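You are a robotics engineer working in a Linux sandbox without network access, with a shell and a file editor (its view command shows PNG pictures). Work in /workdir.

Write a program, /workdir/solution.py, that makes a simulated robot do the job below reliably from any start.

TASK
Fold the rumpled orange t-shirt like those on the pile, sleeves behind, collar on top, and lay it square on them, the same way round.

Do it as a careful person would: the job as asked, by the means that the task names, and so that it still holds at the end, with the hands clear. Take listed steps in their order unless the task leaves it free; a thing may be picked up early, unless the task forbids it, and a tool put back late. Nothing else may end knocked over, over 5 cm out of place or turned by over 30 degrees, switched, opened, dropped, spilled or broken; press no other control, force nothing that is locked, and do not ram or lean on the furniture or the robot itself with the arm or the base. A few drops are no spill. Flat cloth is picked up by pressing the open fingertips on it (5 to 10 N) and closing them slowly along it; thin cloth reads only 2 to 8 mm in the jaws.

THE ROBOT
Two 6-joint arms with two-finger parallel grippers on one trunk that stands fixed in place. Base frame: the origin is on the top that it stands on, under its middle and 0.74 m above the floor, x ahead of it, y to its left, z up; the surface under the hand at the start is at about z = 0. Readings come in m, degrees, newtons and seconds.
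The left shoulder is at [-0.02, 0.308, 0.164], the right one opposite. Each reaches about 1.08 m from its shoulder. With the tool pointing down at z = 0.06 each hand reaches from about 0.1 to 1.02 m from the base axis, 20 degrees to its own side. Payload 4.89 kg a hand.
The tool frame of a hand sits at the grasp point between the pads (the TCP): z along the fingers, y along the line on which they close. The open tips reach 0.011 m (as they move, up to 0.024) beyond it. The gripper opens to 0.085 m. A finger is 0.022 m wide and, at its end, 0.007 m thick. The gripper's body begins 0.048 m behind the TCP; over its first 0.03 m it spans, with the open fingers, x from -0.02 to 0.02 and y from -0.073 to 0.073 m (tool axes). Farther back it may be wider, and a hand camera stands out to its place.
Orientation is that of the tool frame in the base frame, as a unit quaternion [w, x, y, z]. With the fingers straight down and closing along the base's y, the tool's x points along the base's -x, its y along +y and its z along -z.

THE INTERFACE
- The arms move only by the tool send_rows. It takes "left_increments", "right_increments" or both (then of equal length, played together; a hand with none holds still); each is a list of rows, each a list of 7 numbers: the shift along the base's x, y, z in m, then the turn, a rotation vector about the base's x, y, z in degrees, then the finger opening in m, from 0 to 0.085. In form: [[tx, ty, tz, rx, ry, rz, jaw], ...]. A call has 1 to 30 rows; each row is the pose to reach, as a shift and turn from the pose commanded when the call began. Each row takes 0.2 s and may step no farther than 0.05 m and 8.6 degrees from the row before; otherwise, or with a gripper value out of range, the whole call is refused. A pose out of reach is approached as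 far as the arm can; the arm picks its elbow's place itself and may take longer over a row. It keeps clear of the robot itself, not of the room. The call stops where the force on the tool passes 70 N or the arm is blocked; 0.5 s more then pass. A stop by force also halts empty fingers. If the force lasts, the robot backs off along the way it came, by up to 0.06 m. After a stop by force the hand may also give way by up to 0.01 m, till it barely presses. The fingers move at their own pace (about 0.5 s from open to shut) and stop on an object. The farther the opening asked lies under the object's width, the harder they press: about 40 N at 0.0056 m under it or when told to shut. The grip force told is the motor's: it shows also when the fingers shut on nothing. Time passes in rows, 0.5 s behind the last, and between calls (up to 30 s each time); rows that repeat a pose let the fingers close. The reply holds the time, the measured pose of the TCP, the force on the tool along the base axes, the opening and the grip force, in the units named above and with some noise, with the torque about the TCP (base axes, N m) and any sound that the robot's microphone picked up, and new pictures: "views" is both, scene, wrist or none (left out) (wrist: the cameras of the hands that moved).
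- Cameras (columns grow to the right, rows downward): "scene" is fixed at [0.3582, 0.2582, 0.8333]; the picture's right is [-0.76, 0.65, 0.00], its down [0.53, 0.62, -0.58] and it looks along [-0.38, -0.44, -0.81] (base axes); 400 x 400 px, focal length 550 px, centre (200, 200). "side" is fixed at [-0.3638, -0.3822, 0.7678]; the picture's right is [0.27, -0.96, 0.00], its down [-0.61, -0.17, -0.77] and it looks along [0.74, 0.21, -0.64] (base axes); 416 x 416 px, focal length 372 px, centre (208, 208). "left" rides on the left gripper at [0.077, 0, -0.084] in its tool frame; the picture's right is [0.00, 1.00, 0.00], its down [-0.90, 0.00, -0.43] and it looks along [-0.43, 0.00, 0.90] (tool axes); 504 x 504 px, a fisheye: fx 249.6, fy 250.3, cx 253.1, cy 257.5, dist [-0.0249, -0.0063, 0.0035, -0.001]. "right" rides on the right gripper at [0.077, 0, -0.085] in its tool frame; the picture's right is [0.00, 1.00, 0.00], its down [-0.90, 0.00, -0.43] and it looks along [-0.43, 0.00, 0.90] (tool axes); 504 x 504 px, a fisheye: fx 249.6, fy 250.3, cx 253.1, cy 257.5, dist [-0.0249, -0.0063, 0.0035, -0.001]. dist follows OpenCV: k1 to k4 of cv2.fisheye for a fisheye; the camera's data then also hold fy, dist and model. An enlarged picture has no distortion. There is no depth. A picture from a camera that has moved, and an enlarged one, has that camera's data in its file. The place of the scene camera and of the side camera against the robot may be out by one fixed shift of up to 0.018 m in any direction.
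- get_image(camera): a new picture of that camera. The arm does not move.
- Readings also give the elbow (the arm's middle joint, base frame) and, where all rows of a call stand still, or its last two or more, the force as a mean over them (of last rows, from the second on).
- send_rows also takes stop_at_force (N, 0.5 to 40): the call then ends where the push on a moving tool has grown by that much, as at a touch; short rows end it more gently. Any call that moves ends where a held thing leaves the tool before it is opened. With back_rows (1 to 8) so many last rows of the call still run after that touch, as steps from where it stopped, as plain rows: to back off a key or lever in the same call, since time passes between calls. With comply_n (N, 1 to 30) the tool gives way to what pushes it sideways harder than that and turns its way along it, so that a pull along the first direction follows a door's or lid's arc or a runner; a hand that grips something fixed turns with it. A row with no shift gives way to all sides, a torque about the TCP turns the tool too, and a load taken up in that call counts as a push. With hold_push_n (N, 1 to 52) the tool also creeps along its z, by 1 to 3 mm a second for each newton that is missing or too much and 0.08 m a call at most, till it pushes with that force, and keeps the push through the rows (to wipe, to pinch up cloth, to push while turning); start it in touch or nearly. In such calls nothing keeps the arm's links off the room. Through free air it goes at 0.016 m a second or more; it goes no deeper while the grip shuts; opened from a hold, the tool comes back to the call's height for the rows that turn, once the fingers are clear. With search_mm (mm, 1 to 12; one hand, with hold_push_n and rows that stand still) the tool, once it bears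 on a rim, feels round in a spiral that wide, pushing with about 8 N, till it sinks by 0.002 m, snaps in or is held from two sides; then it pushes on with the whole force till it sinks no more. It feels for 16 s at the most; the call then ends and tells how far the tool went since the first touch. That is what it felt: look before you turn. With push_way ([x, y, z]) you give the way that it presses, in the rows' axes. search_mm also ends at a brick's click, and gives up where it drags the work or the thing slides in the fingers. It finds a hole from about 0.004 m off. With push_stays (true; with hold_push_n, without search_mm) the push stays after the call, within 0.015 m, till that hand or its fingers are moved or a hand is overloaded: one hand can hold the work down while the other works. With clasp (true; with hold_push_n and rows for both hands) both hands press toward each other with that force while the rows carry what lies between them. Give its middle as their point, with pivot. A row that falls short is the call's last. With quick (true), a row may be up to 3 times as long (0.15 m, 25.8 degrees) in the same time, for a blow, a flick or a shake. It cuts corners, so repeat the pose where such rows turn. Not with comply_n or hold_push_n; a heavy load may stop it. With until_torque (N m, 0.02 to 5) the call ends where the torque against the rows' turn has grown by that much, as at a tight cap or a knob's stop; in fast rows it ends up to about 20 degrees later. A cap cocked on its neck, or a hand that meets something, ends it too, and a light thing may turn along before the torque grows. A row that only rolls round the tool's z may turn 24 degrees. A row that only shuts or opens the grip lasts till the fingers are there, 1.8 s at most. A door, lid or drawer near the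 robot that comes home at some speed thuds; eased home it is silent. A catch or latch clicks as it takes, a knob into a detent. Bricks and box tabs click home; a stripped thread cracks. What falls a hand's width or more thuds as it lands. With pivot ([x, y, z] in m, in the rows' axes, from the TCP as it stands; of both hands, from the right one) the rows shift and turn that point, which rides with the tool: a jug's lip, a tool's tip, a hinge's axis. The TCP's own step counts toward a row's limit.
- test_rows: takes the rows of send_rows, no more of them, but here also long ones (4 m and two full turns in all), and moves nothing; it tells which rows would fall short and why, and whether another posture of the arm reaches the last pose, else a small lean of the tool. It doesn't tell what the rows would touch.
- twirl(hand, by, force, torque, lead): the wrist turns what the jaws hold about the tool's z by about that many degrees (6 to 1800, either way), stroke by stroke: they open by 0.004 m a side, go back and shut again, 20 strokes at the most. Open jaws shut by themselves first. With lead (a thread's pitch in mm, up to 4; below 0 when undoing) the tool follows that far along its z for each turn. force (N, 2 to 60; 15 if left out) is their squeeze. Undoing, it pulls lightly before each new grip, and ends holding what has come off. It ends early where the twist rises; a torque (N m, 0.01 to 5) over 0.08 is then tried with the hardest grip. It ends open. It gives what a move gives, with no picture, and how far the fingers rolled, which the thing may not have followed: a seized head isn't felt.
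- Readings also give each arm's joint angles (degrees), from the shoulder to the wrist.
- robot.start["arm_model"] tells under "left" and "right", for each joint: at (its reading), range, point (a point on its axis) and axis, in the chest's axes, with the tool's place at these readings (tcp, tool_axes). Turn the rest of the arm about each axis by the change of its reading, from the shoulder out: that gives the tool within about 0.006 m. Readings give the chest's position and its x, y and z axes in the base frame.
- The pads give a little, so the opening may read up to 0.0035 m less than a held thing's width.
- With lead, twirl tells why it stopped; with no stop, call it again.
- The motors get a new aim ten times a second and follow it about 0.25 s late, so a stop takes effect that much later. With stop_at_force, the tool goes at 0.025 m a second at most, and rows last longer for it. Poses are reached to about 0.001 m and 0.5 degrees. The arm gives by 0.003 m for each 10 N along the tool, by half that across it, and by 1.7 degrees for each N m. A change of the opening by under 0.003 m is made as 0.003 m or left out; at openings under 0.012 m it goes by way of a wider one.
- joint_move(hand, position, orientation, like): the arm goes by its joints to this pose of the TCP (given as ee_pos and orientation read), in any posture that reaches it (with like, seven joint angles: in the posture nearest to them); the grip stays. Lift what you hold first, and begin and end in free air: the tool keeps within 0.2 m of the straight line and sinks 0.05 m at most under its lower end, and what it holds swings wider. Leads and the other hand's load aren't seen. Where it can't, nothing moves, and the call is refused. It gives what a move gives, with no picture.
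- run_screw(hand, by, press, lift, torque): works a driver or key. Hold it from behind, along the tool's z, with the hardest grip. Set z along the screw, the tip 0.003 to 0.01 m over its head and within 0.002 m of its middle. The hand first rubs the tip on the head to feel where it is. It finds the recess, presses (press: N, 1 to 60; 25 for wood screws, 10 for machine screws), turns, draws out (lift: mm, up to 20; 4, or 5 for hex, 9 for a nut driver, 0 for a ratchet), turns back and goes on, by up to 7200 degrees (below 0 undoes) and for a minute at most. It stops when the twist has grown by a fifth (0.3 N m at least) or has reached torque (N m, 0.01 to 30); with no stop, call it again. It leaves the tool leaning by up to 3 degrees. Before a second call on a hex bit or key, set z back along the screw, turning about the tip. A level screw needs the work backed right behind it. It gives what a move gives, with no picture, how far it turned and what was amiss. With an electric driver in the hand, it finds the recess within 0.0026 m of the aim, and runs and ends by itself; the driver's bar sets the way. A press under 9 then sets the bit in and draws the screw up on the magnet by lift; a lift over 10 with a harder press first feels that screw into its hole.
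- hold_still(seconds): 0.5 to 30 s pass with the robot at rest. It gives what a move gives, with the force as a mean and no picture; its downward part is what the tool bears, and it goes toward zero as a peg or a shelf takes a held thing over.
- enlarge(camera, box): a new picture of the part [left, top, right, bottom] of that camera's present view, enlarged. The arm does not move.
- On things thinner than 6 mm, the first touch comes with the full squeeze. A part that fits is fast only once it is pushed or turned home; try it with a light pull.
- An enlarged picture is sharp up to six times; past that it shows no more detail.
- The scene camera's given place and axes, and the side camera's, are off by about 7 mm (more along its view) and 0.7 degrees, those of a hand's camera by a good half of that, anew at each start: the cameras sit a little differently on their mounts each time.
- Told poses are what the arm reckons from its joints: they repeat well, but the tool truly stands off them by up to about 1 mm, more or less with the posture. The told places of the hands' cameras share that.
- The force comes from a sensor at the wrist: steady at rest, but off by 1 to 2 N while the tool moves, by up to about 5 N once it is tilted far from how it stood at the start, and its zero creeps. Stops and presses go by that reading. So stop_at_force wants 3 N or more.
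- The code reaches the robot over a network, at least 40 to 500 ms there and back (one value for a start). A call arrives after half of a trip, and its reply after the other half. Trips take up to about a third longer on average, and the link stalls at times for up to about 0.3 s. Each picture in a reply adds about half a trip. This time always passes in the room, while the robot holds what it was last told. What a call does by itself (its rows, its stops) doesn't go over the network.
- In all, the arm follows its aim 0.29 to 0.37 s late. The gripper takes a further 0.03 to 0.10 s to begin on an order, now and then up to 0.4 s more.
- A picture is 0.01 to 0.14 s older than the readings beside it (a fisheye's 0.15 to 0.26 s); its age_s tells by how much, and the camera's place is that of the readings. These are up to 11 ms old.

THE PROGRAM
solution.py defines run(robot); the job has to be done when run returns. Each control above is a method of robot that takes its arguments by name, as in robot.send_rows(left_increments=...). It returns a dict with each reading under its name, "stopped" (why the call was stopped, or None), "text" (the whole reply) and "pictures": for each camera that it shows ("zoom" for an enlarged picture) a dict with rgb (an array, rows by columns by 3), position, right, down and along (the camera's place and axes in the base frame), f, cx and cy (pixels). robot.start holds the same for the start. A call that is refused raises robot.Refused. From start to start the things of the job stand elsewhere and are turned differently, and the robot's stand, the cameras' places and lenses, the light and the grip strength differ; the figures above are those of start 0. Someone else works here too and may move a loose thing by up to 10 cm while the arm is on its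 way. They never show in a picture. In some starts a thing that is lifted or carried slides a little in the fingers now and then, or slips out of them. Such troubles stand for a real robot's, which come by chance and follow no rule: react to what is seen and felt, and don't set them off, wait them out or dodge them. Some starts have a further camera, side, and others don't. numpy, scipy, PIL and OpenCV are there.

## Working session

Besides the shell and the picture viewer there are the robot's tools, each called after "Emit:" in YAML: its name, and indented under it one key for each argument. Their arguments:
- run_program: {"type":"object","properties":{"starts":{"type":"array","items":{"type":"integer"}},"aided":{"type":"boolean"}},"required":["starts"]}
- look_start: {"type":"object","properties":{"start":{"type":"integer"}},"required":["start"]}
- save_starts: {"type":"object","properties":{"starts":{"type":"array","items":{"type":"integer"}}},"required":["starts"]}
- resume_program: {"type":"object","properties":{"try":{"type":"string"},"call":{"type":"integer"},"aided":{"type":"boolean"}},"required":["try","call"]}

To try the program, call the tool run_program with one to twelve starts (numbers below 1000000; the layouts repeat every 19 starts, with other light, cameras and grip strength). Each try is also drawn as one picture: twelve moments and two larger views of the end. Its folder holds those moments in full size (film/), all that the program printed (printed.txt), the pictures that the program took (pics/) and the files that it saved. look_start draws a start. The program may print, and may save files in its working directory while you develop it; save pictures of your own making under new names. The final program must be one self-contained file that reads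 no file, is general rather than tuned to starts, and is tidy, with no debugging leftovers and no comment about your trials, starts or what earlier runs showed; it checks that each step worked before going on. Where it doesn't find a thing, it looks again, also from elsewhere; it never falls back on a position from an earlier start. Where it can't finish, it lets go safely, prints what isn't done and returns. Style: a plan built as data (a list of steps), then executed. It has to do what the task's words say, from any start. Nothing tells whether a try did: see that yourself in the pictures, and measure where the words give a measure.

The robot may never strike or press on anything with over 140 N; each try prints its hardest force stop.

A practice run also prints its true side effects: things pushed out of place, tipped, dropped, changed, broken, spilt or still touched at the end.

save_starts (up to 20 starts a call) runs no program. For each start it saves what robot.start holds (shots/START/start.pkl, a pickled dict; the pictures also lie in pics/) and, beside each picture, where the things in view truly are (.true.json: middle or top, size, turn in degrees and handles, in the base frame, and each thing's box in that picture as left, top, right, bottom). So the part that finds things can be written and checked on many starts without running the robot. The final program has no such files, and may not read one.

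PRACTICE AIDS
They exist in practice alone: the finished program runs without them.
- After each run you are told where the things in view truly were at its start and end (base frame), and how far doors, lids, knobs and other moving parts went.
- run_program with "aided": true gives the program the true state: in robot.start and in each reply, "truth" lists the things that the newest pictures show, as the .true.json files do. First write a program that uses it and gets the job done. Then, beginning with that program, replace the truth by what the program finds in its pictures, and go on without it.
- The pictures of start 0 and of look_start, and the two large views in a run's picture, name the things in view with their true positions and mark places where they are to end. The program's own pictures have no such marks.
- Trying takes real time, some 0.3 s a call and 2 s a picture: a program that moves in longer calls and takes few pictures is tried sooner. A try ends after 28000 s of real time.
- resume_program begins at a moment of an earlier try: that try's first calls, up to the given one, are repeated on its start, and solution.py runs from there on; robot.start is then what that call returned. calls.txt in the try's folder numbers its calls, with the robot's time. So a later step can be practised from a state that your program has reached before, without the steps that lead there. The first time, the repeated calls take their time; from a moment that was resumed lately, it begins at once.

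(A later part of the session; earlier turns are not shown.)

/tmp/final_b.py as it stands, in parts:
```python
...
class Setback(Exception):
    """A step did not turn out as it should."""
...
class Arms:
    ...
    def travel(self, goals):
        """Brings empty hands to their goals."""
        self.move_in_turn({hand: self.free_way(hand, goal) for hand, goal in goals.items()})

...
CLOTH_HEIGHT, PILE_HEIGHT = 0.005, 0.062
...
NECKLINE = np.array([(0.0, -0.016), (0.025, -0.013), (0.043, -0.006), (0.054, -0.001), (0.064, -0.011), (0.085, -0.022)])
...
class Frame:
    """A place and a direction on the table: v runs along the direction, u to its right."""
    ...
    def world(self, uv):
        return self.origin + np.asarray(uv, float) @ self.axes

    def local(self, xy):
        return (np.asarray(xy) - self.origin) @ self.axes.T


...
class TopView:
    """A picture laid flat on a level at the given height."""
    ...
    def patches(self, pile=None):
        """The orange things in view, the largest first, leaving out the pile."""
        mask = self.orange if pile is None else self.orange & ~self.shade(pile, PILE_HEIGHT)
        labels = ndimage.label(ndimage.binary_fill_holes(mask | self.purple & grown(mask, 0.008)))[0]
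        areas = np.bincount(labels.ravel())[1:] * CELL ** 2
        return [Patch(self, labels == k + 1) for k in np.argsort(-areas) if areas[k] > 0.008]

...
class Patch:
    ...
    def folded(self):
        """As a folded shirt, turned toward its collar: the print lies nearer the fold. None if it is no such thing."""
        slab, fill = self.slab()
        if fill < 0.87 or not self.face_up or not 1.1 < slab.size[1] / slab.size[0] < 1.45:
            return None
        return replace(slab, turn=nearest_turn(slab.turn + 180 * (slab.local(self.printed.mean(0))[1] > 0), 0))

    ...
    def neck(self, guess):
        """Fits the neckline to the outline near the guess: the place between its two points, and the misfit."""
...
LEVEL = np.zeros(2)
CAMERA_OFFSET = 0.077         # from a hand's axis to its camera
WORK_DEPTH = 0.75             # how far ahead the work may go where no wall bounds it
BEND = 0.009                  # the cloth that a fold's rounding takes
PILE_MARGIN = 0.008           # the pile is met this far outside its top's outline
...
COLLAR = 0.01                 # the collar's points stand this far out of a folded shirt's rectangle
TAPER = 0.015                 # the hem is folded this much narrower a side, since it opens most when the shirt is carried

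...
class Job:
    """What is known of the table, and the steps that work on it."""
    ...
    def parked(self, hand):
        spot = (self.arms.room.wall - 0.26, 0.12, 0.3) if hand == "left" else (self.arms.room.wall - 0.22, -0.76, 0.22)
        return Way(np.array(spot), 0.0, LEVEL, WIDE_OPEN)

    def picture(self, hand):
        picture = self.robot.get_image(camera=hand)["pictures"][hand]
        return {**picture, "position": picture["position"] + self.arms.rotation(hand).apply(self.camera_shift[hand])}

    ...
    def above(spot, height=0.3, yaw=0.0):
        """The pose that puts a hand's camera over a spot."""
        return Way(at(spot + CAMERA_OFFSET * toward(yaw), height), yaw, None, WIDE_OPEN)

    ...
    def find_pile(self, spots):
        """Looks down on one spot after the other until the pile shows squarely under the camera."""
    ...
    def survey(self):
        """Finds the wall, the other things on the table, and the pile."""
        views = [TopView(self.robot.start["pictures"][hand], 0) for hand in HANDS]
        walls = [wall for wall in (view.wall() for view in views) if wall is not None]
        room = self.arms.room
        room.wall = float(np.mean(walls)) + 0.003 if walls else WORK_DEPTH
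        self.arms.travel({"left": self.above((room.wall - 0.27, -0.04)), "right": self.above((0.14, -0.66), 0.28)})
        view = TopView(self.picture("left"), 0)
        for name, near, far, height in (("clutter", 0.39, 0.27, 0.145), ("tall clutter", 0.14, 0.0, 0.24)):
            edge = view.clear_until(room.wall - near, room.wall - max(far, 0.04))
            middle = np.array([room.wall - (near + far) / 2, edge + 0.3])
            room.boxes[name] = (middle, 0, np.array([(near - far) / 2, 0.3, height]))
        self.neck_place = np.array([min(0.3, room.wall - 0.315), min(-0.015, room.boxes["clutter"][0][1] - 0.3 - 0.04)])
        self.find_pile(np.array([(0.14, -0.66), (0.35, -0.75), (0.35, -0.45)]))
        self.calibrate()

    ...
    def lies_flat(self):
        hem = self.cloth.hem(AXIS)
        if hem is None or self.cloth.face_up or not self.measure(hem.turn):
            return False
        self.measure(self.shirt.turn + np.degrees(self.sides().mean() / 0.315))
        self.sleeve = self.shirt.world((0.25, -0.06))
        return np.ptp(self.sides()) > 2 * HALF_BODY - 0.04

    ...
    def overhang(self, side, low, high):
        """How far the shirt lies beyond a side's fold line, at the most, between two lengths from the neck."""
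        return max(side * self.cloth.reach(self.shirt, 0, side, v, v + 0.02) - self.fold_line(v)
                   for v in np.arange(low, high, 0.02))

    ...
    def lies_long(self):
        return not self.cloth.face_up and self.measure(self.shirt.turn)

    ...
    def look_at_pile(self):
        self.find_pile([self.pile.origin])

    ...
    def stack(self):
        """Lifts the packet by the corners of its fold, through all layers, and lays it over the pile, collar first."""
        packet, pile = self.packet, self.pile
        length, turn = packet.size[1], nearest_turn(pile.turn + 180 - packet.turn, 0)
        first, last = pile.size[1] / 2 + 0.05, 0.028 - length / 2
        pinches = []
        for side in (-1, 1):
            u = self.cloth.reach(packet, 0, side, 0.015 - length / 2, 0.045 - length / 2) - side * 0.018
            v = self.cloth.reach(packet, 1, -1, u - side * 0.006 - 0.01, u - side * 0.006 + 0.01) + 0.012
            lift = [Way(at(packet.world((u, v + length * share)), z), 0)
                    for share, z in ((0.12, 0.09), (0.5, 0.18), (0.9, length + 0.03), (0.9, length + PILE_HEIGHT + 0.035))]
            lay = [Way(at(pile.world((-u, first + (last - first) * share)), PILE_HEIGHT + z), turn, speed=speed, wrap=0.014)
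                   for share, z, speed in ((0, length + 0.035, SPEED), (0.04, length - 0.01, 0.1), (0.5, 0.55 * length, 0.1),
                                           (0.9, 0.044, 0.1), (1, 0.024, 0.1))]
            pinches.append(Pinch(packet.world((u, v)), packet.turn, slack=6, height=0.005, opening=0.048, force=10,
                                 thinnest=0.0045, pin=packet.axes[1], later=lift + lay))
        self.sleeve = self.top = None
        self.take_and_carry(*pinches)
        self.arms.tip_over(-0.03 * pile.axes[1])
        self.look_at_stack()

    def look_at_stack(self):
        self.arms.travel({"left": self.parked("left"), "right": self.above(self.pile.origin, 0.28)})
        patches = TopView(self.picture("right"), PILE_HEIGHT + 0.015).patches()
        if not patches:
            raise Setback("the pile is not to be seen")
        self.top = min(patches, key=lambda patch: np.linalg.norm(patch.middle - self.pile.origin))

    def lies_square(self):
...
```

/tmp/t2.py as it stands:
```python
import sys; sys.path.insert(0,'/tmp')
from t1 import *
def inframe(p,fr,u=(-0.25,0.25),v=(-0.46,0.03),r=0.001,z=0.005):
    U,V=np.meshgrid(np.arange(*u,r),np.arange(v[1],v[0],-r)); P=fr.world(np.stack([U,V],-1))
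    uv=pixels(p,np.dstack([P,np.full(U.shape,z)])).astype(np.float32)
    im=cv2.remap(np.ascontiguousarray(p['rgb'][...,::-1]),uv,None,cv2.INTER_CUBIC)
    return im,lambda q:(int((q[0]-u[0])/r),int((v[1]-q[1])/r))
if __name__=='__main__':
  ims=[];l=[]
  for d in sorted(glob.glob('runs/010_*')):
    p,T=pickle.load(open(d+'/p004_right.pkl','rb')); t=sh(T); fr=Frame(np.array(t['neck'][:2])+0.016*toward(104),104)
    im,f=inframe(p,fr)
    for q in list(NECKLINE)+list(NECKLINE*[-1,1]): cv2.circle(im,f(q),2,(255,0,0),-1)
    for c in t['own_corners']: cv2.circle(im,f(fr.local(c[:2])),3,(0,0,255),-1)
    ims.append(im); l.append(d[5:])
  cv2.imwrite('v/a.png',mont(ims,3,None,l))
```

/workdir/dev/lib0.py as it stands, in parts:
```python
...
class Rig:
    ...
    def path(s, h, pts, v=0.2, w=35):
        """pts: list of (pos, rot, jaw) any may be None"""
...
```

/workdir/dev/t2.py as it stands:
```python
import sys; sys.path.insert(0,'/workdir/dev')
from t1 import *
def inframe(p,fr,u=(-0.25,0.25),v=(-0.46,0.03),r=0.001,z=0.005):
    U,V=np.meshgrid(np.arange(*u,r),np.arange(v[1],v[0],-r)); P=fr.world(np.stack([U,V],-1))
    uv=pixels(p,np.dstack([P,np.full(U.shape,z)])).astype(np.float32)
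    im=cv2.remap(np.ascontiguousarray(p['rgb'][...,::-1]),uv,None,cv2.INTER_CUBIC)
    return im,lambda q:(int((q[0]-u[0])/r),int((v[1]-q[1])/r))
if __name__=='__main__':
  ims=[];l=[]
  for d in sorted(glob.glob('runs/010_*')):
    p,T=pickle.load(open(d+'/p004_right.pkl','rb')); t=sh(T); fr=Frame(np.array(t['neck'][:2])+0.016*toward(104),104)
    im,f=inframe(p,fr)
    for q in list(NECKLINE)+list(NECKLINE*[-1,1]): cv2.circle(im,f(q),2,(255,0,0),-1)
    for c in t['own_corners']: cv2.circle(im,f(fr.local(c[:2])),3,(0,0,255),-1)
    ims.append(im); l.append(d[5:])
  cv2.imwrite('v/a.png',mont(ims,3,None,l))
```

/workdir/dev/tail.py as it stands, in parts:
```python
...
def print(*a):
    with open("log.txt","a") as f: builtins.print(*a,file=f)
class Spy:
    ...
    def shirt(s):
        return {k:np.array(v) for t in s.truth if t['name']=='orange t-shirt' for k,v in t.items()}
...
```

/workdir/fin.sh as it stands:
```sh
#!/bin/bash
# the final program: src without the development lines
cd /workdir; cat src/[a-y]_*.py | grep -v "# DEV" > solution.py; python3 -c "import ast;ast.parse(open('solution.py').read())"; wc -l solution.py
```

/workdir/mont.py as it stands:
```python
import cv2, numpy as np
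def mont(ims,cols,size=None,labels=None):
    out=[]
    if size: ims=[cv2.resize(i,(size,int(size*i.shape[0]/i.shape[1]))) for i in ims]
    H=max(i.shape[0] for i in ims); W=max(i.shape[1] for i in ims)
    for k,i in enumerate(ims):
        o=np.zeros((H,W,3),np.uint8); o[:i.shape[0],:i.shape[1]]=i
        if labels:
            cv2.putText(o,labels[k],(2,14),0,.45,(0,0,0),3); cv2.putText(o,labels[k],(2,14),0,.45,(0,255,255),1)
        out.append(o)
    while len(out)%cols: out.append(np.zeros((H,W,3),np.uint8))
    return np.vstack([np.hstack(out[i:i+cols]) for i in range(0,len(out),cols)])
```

```bash
cd /workdir; cat ev.py; python3 ev.py 042; tail -n 5 runs/042_*/printed.txt
```

```text
"""ev.py RUN [starts]: from the pictures alone: the shirt just laid, in the bare pile's frame, and at the very end"""
import sys,re; sys.path.insert(0,'/workdir/dev')
from t2 import *
def load(f):
    p=json.load(open(f[:-3]+'json')); p={k:np.array(v) if isinstance(v,list) else v for k,v in p.items()}; p['rgb']=cv2.imread(f)[...,::-1]; return p
only=sys.argv[2].split(',') if len(sys.argv)>2 else None
ims=[];l=[]
for d in [d for r in sys.argv[1].split(',') for d in sorted(glob.glob(f'runs/{r}_*')) if not only or d.split('start')[1] in only]:
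    P=[load(f) for f in sorted(glob.glob(d+'/pics/*right.png'),key=lambda f:int(os.path.basename(f).split('_')[0]))]
    k=max(i for i,p in enumerate(P) if p['position'][2]>0.43)
    near=lambda p,z:min(TopView(p,z).patches(),key=lambda q:np.linalg.norm(q.middle-p['position'][:2]))
    try:
        i=max(i for i in range(k) if P[i]['position'][2]<0.43); pile=near(P[i],PILE_HEIGHT).folded(); q=near(P[k+1],0.077)
        uv=pile.local(q.outline); pr=pile.local(q.printed); mid=pr.mean(0); sl=q.slab(pile.turn)[0]
        bulge=max((s*uv[:,a]).max()-s*q.reach(pile,a,s,-0.06,0.06) for a in (0,1) for s in (-1,1))
        print(d[5:],'pile %.3f x %.3f shirt %.3f x %.3f'%(*pile.size,*sl.size),'edges off (mm)',[round(1000*(s*q.reach(pile,a,s,-0.05,0.05)-pile.size[a]/2)) for a in (0,1) for s in (-1,1)],'farthest',np.round(1000*(np.abs(uv).max(0)-pile.size/2)).astype(int),'bulge %.0f'%(1000*bulge),'print turn %.1f'%heading(pr[pr[:,0]>mid[0]].mean(0)-pr[pr[:,0]<mid[0]].mean(0)),'|',open(d+'/printed.txt').read().count('Did not'),'setbacks')
        last=near(P[-1],0.077).slab(pile.turn)[0]; last=Frame(last.world(sl.local(pile.origin)),last.turn+pile.turn-sl.turn)
        for p,fr in ((P[k+1],pile),(P[-1],last)):
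            im,f=inframe(p,fr,(-0.125,0.125),(-0.135,0.135),0.001,0.077); cv2.rectangle(im,f((-0.0945,0.1145)),f((0.0945,-0.1145)),(255,255,255),1); ims.append(im); l.append(d[14:])
    except Exception as e: print(d,'no evaluation',repr(e))
cv2.imwrite('v/a.png',mont(ims,6,None,l))
042_start195 pile 0.177 x 0.210 shirt 0.187 x 0.216 edges off (mm) [6, 1, 5, -5] farthest [13  8] bulge 10 print turn -1.7 | 0 setbacks
042_start196 pile 0.180 x 0.213 shirt 0.205 x 0.231 edges off (mm) [7, 13, 8, 8] farthest [20 16] bulge 7 print turn -4.1 | 0 setbacks
042_start197 pile 0.174 x 0.206 shirt 0.170 x 0.227 edges off (mm) [-3, -3, 7, 11] farthest [ 1 20] bulge 9 print turn -1.7 | 0 setbacks
042_start198 pile 0.170 x 0.203 shirt 0.182 x 0.209 edges off (mm) [7, 3, 1, 3] farthest [ 9 10] bulge 7 print turn -0.8 | 0 setbacks
042_start199 pile 0.176 x 0.209 shirt 0.171 x 0.222 edges off (mm) [-3, -3, 6, 4] farthest [ 0 11] bulge 6 print turn -2.3 | 0 setbacks
042_start200 pile 0.170 x 0.203 shirt 0.171 x 0.218 edges off (mm) [-2, 1, 4, 8] farthest [ 5 16] bulge 7 print turn -5.1 | 0 setbacks
042_start201 pile 0.171 x 0.204 shirt 0.179 x 0.215 edges off (mm) [4, -1, 7, 1] farthest [10  9] bulge 7 print turn -1.9 | 0 setbacks
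042_start202 pile 0.172 x 0.203 shirt 0.182 x 0.211 edges off (mm) [8, 2, -1, 1] farthest [12 12] bulge 9 print turn -2.7 | 0 setbacks
042_start203 pile 0.174 x 0.206 shirt 0.183 x 0.220 edges off (mm) [2, 5, 6, 4] farthest [ 7 14] bulge 9 print turn 0.9 | 0 setbacks
042_start204 pile 0.176 x 0.209 shirt 0.183 x 0.226 edges off (mm) [0, 3, 5, 10] farthest [ 6 17] bulge 7 print turn -0.7 | 0 setbacks
042_start205 pile 0.174 x 0.207 shirt 0.189 x 0.218 edges off (mm) [4, 9, 4, 4] farthest [11 12] bulge 8 print turn 0.3 | 0 setbacks
042_start206 pile 0.173 x 0.205 shirt 0.181 x 0.216 edges off (mm) [2, 3, 4, 3] farthest [ 7 13] bulge 9 print turn -0.5 | 0 setbacks
==> runs/042_start195/printed.txt <==

==> runs/042_start196/printed.txt <==

==> runs/042_start197/printed.txt <==

==> runs/042_start198/printed.txt <==

==> runs/042_start199/printed.txt <==

==> runs/042_start200/printed.txt <==

==> runs/042_start201/printed.txt <==

==> runs/042_start202/printed.txt <==

==> runs/042_start203/printed.txt <==

==> runs/042_start204/printed.txt <==

==> runs/042_start205/printed.txt <==

==> runs/042_start206/printed.txt <==
```

View /workdir/v/a.png

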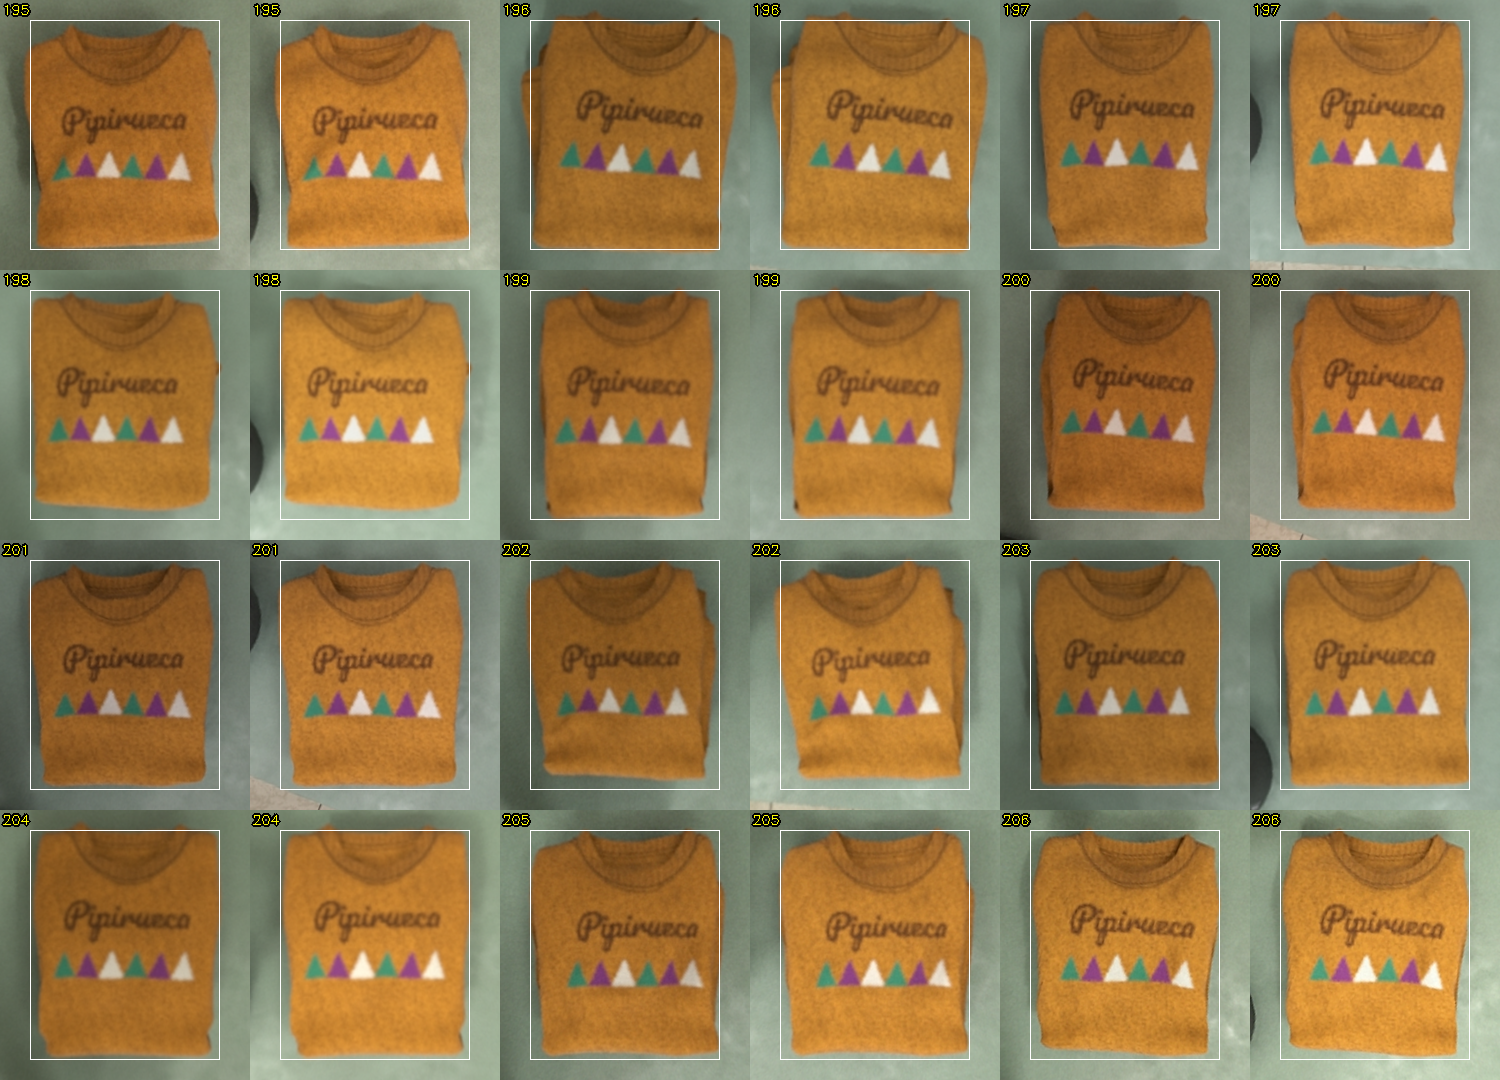

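View /workdir/runs/042_start196/film.png

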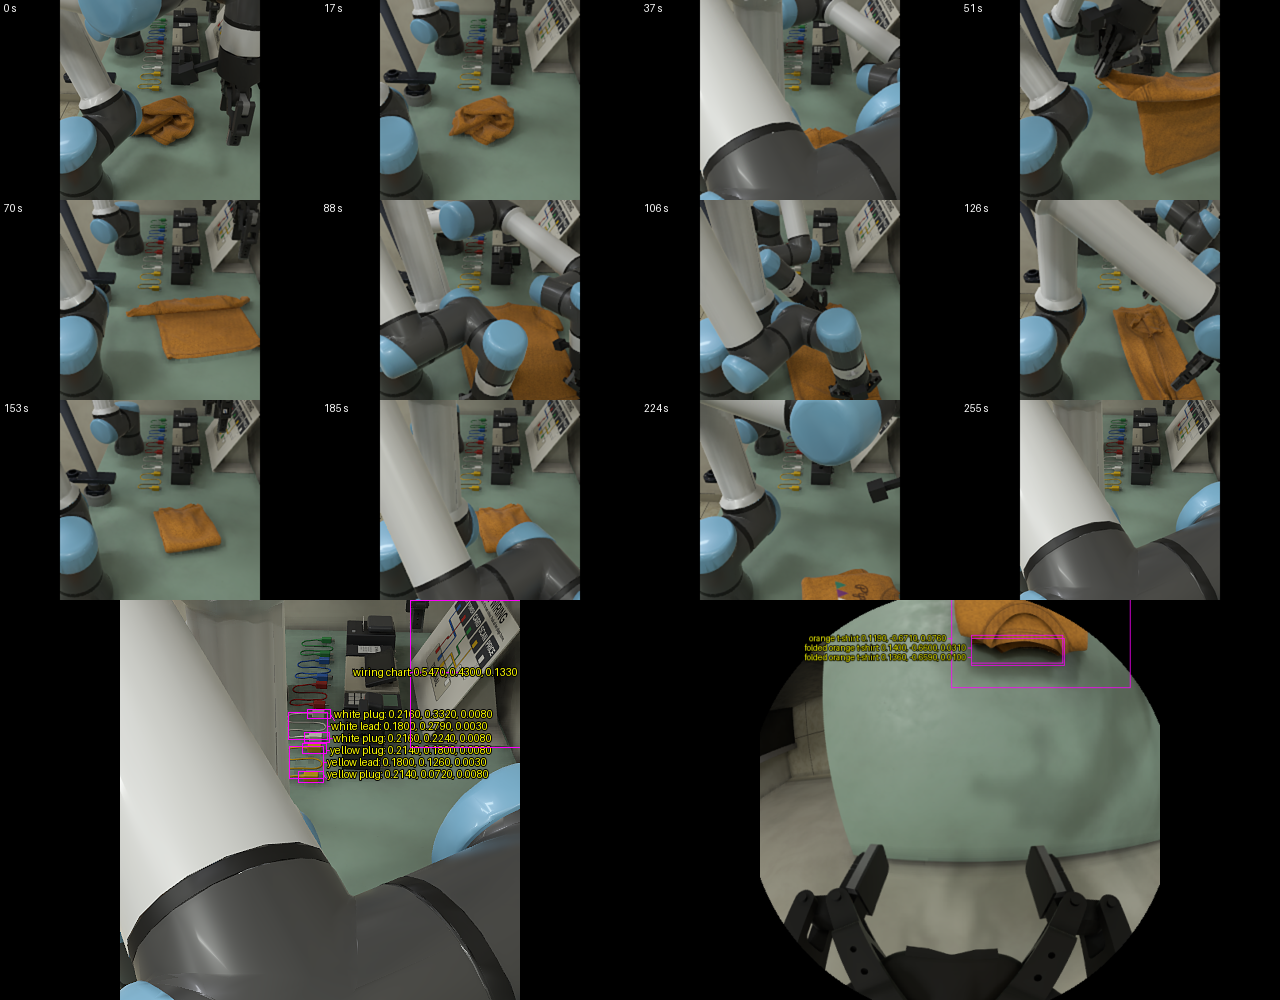

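View /workdir/runs/042_start202/film.png

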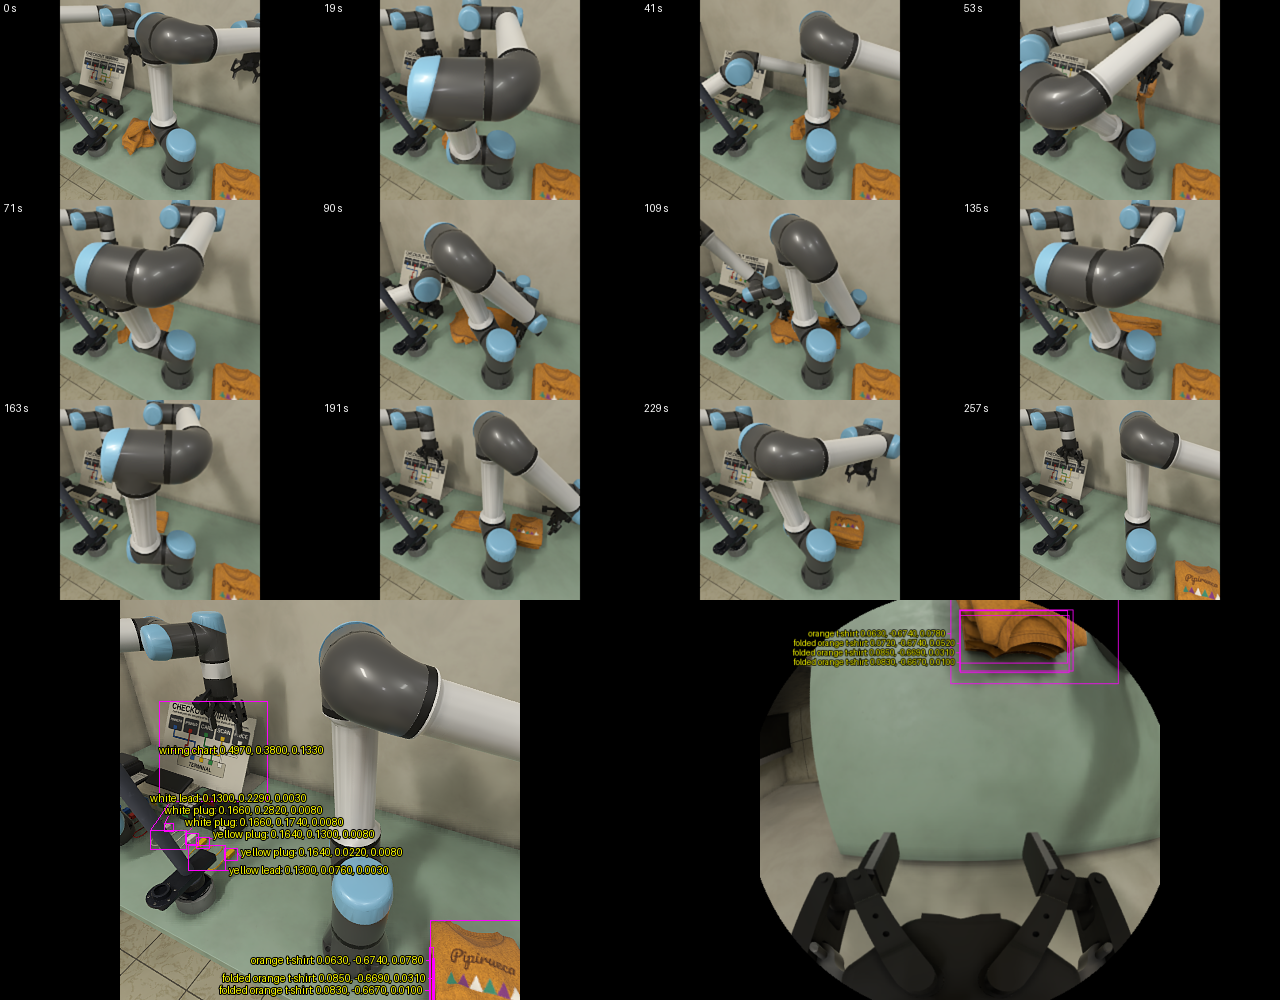

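```bash
cd /workdir; ls runs/042_start196 runs/042_start196/film runs/042_start196/pics; ls runs/039_start186/pics; cat runs/039_start186/printed.txt
```

```text
runs/042_start196:
calls.txt
film
film.png
pics
printed.txt
solution.py

runs/042_start196/film:
00_0s.png
01_17s.png
02_37s.png
03_51s.png
04_70s.png
05_88s.png
06_106s.png
07_126s.png
08_153s.png
09_185s.png
10_224s.png
11_255s.png

runs/042_start196/pics:
000_left.json
000_left.png
000_right.json
000_right.png
000_scene.json
000_scene.png
000_side.json
000_side.png
002_left.json
002_left.png
004_right.json
004_right.png
007_right.json
007_right.png
010_right.json
010_right.png
013_right.json
013_right.png
024_right.json
024_right.png
039_right.json
039_right.png
044_right.json
044_right.png
057_right.json
057_right.png
069_right.json
069_right.png
079_right.json
079_right.png
090_right.json
090_right.png
092_right.json
092_right.png
098_right.json
098_right.png
103_right.json
103_right.png
105_right.json
105_right.png
116_right.json
116_right.png
119_right.json
119_right.png
124_right.json
124_right.png
128_right.json
128_right.png
000_left.json
000_left.png
000_right.json
000_right.png
000_scene.json
000_scene.png
000_side.json
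000_side.png
002_left.json
002_left.png
004_right.json
004_right.png
007_right.json
007_right.png
009_right.json
009_right.png
012_right.json
012_right.png
015_right.json
015_right.png
024_right.json
024_right.png
038_right.json
038_right.png
043_right.json
043_right.png
055_right.json
055_right.png
065_right.json
065_right.png
076_right.json
076_right.png
078_right.json
078_right.png
080_right.json
080_right.png
090_right.json
090_right.png
103_right.json
103_right.png
116_right.json
116_right.png
121_right.json
121_right.png
139_right.json
139_right.png
141_right.json
141_right.png
143_right.json
143_right.png
152_right.json
152_right.png
164_right.json
164_right.png
168_right.json
168_right.png
178_right.json
178_right.png
187_right.json
187_right.png
196_right.json
196_right.png
205_right.json
205_right.png
207_right.json
207_right.png
211_right.json
211_right.png
215_right.json
215_right.png
217_right.json
217_right.png
226_right.json
226_right.png
228_right.json
228_right.png
233_right.json
233_right.png
236_right.json
236_right.png
Did not work out: fold the near side in
Did not work out: spread it face down
```

```bash
cd /workdir; cat > /tmp/s186.py <<'E'
import sys; sys.path.insert(0,'/workdir/dev')
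from t2 import *
def load(f):
    p=json.load(open(f[:-3]+'json')); p={k:np.array(v) if isinstance(v,list) else v for k,v in p.items()}; p['rgb']=cv2.imread(f)[...,::-1]; return p
d=sys.argv[1]; ims=[];l=[]
for n in sys.argv[2].split(','):
    p=load(f'{d}/pics/{int(n):03d}_right.png')
    im,f=inframe(p,Frame(np.array([0.33,-0.22]),103),(-0.33,0.33),(-0.33,0.33),0.0022,0.005); ims.append(im); l.append(n)
cv2.imwrite('v/b.png',mont(ims,5,None,l))
E
python3 /tmp/s186.py runs/039_start186 43,55,65,76,78,90,103,116,121,139,141,152,164,168,178; sed -n 50,66p runs/039_start186/calls.txt | cut -c1-200
```

```text
50 110.6 s send_rows
51 112.1 s send_rows
52 117.9 s send_rows
53 120.4 s send_rows
54 121.6 s send_rows
55 123.0 s send_rows
56 126.5 s send_rows
57 126.7 s get_image
58 128.0 s send_rows
59 128.1 s get_image
60 130.0 s send_rows
61 130.2 s get_image
62 133.8 s send_rows
63 136.8 s send_rows
64 138.3 s send_rows
65 140.9 s send_rows
66 147.4 s send_rows
```

View /workdir/v/b.png

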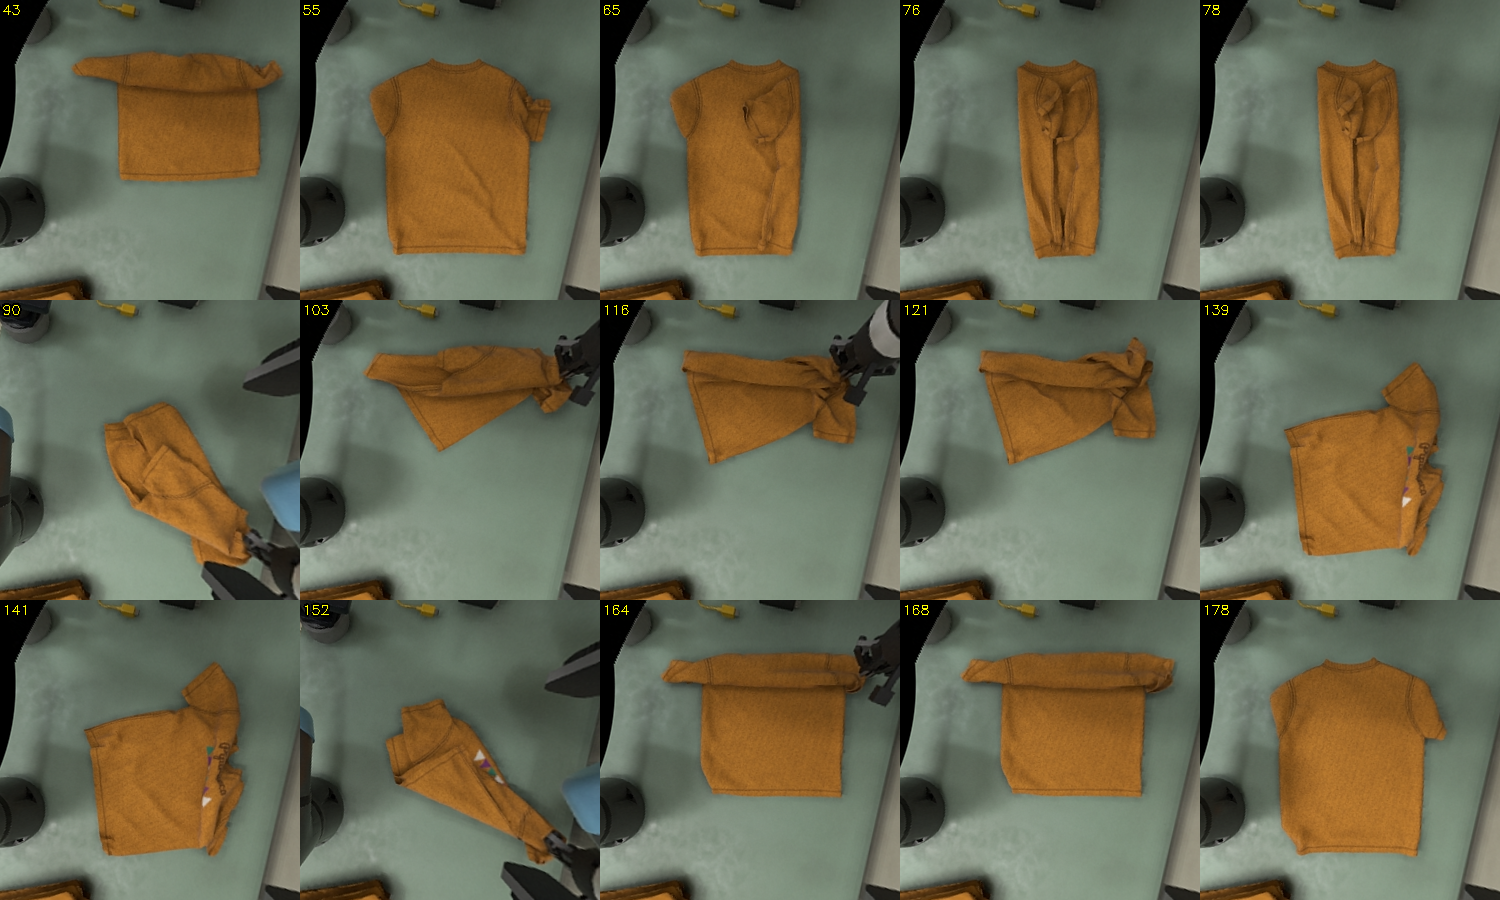

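```bash
cd /workdir; cat dev/t2.py | head -30; cat > /tmp/r186.py <<'E'
import sys; sys.path.insert(0,'/workdir/dev')
from t2 import *
def load(f):
    p=json.load(open(f[:-3]+'json')); p={k:np.array(v) if isinstance(v,list) else v for k,v in p.items()}; p['rgb']=cv2.imread(f)[...,::-1]; return p
d='runs/039_start186'
P=lambda n:load(f'{d}/pics/{n:03d}_right.png')
job=Job.__new__(Job)
for n in (4,7):
    print([ (q.folded().origin,q.folded().size) for q in TopView(P(n),PILE_HEIGHT).patches() if q.folded()])
job.pile=[q.folded() for q in TopView(P(7),PILE_HEIGHT).patches() if q.folded()][0]
job.cloth=TopView(P(55),CLOTH_HEIGHT).patches(job.pile)[0]; print(job.lies_flat(), job.shirt)
for n in (65,76,78):
    job.cloth=TopView(P(n),CLOTH_HEIGHT).patches(job.pile)[0]
    print(n,job.cloth.face_up,job.cloth.neck(Frame(job.cloth.middle,job.shirt.turn)),job.lies_long(),job.shirt)
    for s in (-1,1): print('  ',s,job.overhang(s, 0.015 - job.shirt.size[1], -0.2),job.overhang(s,-0.2,-0.05))
E
python3 /tmp/r186.py
```

```text
import sys; sys.path.insert(0,'/workdir/dev')
from t1 import *
def inframe(p,fr,u=(-0.25,0.25),v=(-0.46,0.03),r=0.001,z=0.005):
    U,V=np.meshgrid(np.arange(*u,r),np.arange(v[1],v[0],-r)); P=fr.world(np.stack([U,V],-1))
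    uv=pixels(p,np.dstack([P,np.full(U.shape,z)])).astype(np.float32)
    im=cv2.remap(np.ascontiguousarray(p['rgb'][...,::-1]),uv,None,cv2.INTER_CUBIC)
    return im,lambda q:(int((q[0]-u[0])/r),int((v[1]-q[1])/r))
if __name__=='__main__':
  ims=[];l=[]
  for d in sorted(glob.glob('runs/010_*')):
    p,T=pickle.load(open(d+'/p004_right.pkl','rb')); t=sh(T); fr=Frame(np.array(t['neck'][:2])+0.016*toward(104),104)
    im,f=inframe(p,fr)
    for q in list(NECKLINE)+list(NECKLINE*[-1,1]): cv2.circle(im,f(q),2,(255,0,0),-1)
    for c in t['own_corners']: cv2.circle(im,f(fr.local(c[:2])),3,(0,0,255),-1)
    ims.append(im); l.append(d[5:])
  cv2.imwrite('v/a.png',mont(ims,3,None,l))Traceback (most recent call last):
  File "/tmp/r186.py", line 7, in <module>
    job=Job.__new__(Job)
        ^^^
NameError: name 'Job' is not defined
```

```bash
cd /workdir; head -12 dev/t1.py; sed -i 's/^from t2 import \*/from t2 import *\nsys.path.insert(0,"\/workdir"); from solution import */' /tmp/r186.py; python3 /tmp/r186.py
```

```text
import sys,glob,os,time,pickle,json; sys.path[:0]=['/workdir/dev','/workdir']
from mont import mont
exec(''.join(open(f).read() for f in sorted(glob.glob('/workdir/src/[a-d]_*.py'))))
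np.set_printoptions(precision=3,suppress=True)
def sh(T): return [t for t in T if t['name']=='orange t-shirt'][0]
def draw(view,patch=None,pts=(),box=(-0.02,0.68,-0.62,0.1),k=1.0):
    im=np.zeros(GRID.shape[:2]+(3,))[...,::-1].clip(0,255).astype(np.uint8).copy()
    f=lambda p:tuple(int(v) for v in (((np.asarray(p)-GRID[0,0])/CELL+0.5)*k)[::-1])
    im=cv2.resize(im,None,fx=k,fy=k)
    if patch is not None:
        for p in patch.outline[::3]: im[f(p)[::-1]]=(255,255,255)
    for p in pts: cv2.circle(im,f(p),2,(255,0,0),-1)
[(array([ 0.185, -0.651]), array([0.172, 0.205]))]
[(array([ 0.188, -0.65 ]), array([0.172, 0.205]))]
True Slab(origin=array([ 0.297, -0.02 ]), turn=np.float64(103.42321431481668), size=array([0.322, 0.428]))
65 False (array([ 0.296, -0.022]), np.float64(0.0006319170084136098)) True Slab(origin=array([ 0.296, -0.022]), turn=np.float64(103.42321431481668), size=array([0.322, 0.429]))
   -1 0.0742306967183766 0.10165063845484942
   1 0.01768789001676796 0.015839484037500864
76 False (array([ 0.288, -0.025]), np.float64(0.0004942290191046867)) True Slab(origin=array([ 0.288, -0.025]), turn=np.float64(103.42321431481668), size=array([0.322, 0.433]))
   -1 -0.010951612059002233 -0.010982328785449844
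   1 0.027280979358838553 0.021698011165908165
78 False (array([ 0.288, -0.025]), np.float64(0.0004808922078936919)) True Slab(origin=array([ 0.288, -0.025]), turn=np.float64(103.42321431481668), size=array([0.322, 0.433]))
   -1 -0.01091386459159542 -0.01056947062814867
   1 0.02779763499327273 0.02174943704939493
```

```bash
cd /workdir; cat >> /tmp/r186.py <<'E'
ims=[]
fr=Frame(np.array([0.297,-0.02]),103.4)
for n in (55,65,76):
    im,f=inframe(P(n),fr,(-0.13,0.13),(-0.15,0.03),0.0006,0.005)
    c=TopView(P(n),CLOTH_HEIGHT).patches(job.pile)[0]; nk=c.neck(Frame(c.middle,103.4))[0]
    for q in list(NECKLINE)+list(NECKLINE*[-1,1]): cv2.circle(im,f(fr.local(Frame(nk,103.4).world(q))),2,(255,0,0),-1)
    ims.append(im)
cv2.imwrite('v/b.png',np.hstack(ims))
E
python3 /tmp/r186.py >/dev/null
```

```text
(no output)
```

View /workdir/v/b.png

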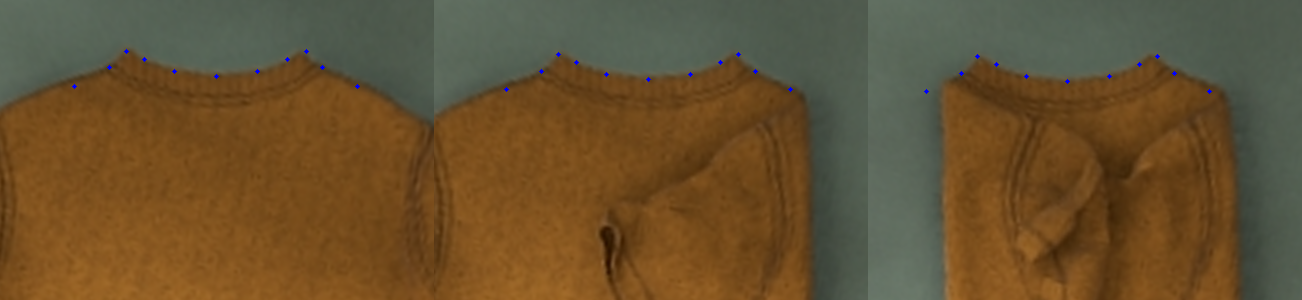

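```bash
cd /workdir; python3 - <<'E'
p='src/e_job.py'; s=open(p).read()
def rep(a,b):
    global s
    assert s.count(a)==1,(a,s.count(a)); s=s.replace(a,b)
rep("0.028 - length / 2\n","0.03 - length / 2\n")
rep("speed=speed, wrap=0.014)","speed=speed, wrap=WRAP)")
rep("TAPER = 0.015 ","WRAP = 0.01                   # the radius with which the packet bends round a fingertip\nTAPER = 0.015 ")
rep("CAMERA_OFFSET = 0.077         # from a hand's axis to its camera\n",
    "CAMERA_OFFSET = 0.077         # from a hand's axis to its camera\nLOOKOUTS = np.array([(0.14, -0.66), (0.35, -0.75), (0.35, -0.45)])      # from over these the table's right part is searched\n")
rep('"right": self.above((0.14, -0.66), 0.28)})','"right": self.above(LOOKOUTS[0], 0.28)})')
rep("self.find_pile(np.array([(0.14, -0.66), (0.35, -0.75), (0.35, -0.45)]))","self.find_pile(LOOKOUTS)")
rep("self.find_pile([self.pile.origin])","self.find_pile([self.pile.origin, *LOOKOUTS])")
rep('''        self.arms.travel({"left": self.parked("left"), "right": self.above(self.pile.origin, 0.28)})
        patches = TopView(self.picture("right"), PILE_HEIGHT + 0.015).patches()
        if not patches:
            raise Setback("the pile is not to be seen")
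        self.top = min(patches, key=lambda patch: np.linalg.norm(patch.middle - self.pile.origin))
''','''        """Finds the outline of the pile with the shirt on it; where it is missing, looks again from elsewhere."""
        for spot in (self.pile.origin, *LOOKOUTS):
            self.arms.travel({"left": self.parked("left"), "right": self.above(spot, 0.28)})
            if patches := TopView(self.picture("right"), PILE_HEIGHT + 0.015).patches():
                self.top = min(patches, key=lambda patch: np.linalg.norm(patch.middle - self.pile.origin))
                return
        raise Setback("the pile is not to be seen")
''')
open(p,'w').write(s)
E
cat /tmp/all.sh; ./mk.sh e19; bash /tmp/all.sh 2>&1 | tail -25; ./fin.sh; diff solution.py /tmp/final_b.py; awk 'length>130' solution.py | wc -l; python3 -m pyflakes solution.py 2>&1 | head
```

```text
cd /workdir; for g in "0 1 2 3 4" "5 6 7 8 9" "10 11 12 13 14" "15 16 17 18"; do python3 /tmp/f.py $g > "/tmp/o_${g// /_}" & done; wait; cat /tmp/o_0* /tmp/o_5* /tmp/o_10* /tmp/o_15* | grep '^==\|clearance\|Error\|Setback\|Refused\|False$' | grep -v 'clearance -0.00[0-4]' | cut -c1-130
== 0 t=238
== 1 t=235
== 2 t=234
== 3 t=238
== 4 t=238
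== 5 t=240
== 6 t=236
== 7 t=243
== 8 t=236
== 9 t=240
== 10 t=238
== 11 t=246
== 12 t=240
== 13 t=235
== 14 t=237
== 15 t=234
== 16 t=233
== 17 t=236
== 18 t=238
1281 solution.py
728d727
< LOOKOUTS = np.array([(0.14, -0.66), (0.35, -0.75), (0.35, -0.45)])      # from over these the table's right part is searched
736d734
< WRAP = 0.01                   # the radius with which the packet bends round a fingertip
841c839
<         self.arms.travel({"left": self.above((room.wall - 0.27, -0.04)), "right": self.above(LOOKOUTS[0], 0.28)})
---
>         self.arms.travel({"left": self.above((room.wall - 0.27, -0.04)), "right": self.above((0.14, -0.66), 0.28)})
848c846
<         self.find_pile(LOOKOUTS)
---
>         self.find_pile(np.array([(0.14, -0.66), (0.35, -0.75), (0.35, -0.45)]))
1102c1100
<         self.find_pile([self.pile.origin, *LOOKOUTS])
---
>         self.find_pile([self.pile.origin])
1118c1116
<         first, last = pile.size[1] / 2 + 0.05, 0.03 - length / 2
---
>         first, last = pile.size[1] / 2 + 0.05, 0.028 - length / 2
1125c1123
<             lay = [Way(at(pile.world((-u, first + (last - first) * share)), PILE_HEIGHT + z), turn, speed=speed, wrap=WRAP)
---
>             lay = [Way(at(pile.world((-u, first + (last - first) * share)), PILE_HEIGHT + z), turn, speed=speed, wrap=0.014)
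1136,1142c1134,1138
<         """Finds the outline of the pile with the shirt on it; where it is missing, looks again from elsewhere."""
<         for spot in (self.pile.origin, *LOOKOUTS):
<             self.arms.travel({"left": self.parked("left"), "right": self.above(spot, 0.28)})
<             if patches := TopView(self.picture("right"), PILE_HEIGHT + 0.015).patches():
<                 self.top = min(patches, key=lambda patch: np.linalg.norm(patch.middle - self.pile.origin))
<                 return
<         raise Setback("the pile is not to be seen")
---
>         self.arms.travel({"left": self.parked("left"), "right": self.above(self.pile.origin, 0.28)})
>         patches = TopView(self.picture("right"), PILE_HEIGHT + 0.015).patches()
>         if not patches:
>             raise Setback("the pile is not to be seen")
>         self.top = min(patches, key=lambda patch: np.linalg.norm(patch.middle - self.pile.origin))
0
python3.13: No module named pyflakes
```

```bash
cd /workdir; cp solution.py /tmp/final_c.py; cp -r src src_v8; sed -i 's/^TAPER = 0.015 /TAPER = 0.019 /' src/e_job.py; ./fin.sh; grep -n "^TAPER\|^WRAP" solution.py; cp solution.py /tmp/final_d.py
```

```text
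1281 solution.py
736:WRAP = 0.01                   # the radius with which the packet bends round a fingertip
737:TAPER = 0.019                 # the hem is folded this much narrower a side, since it opens most when the shirt is carried
```

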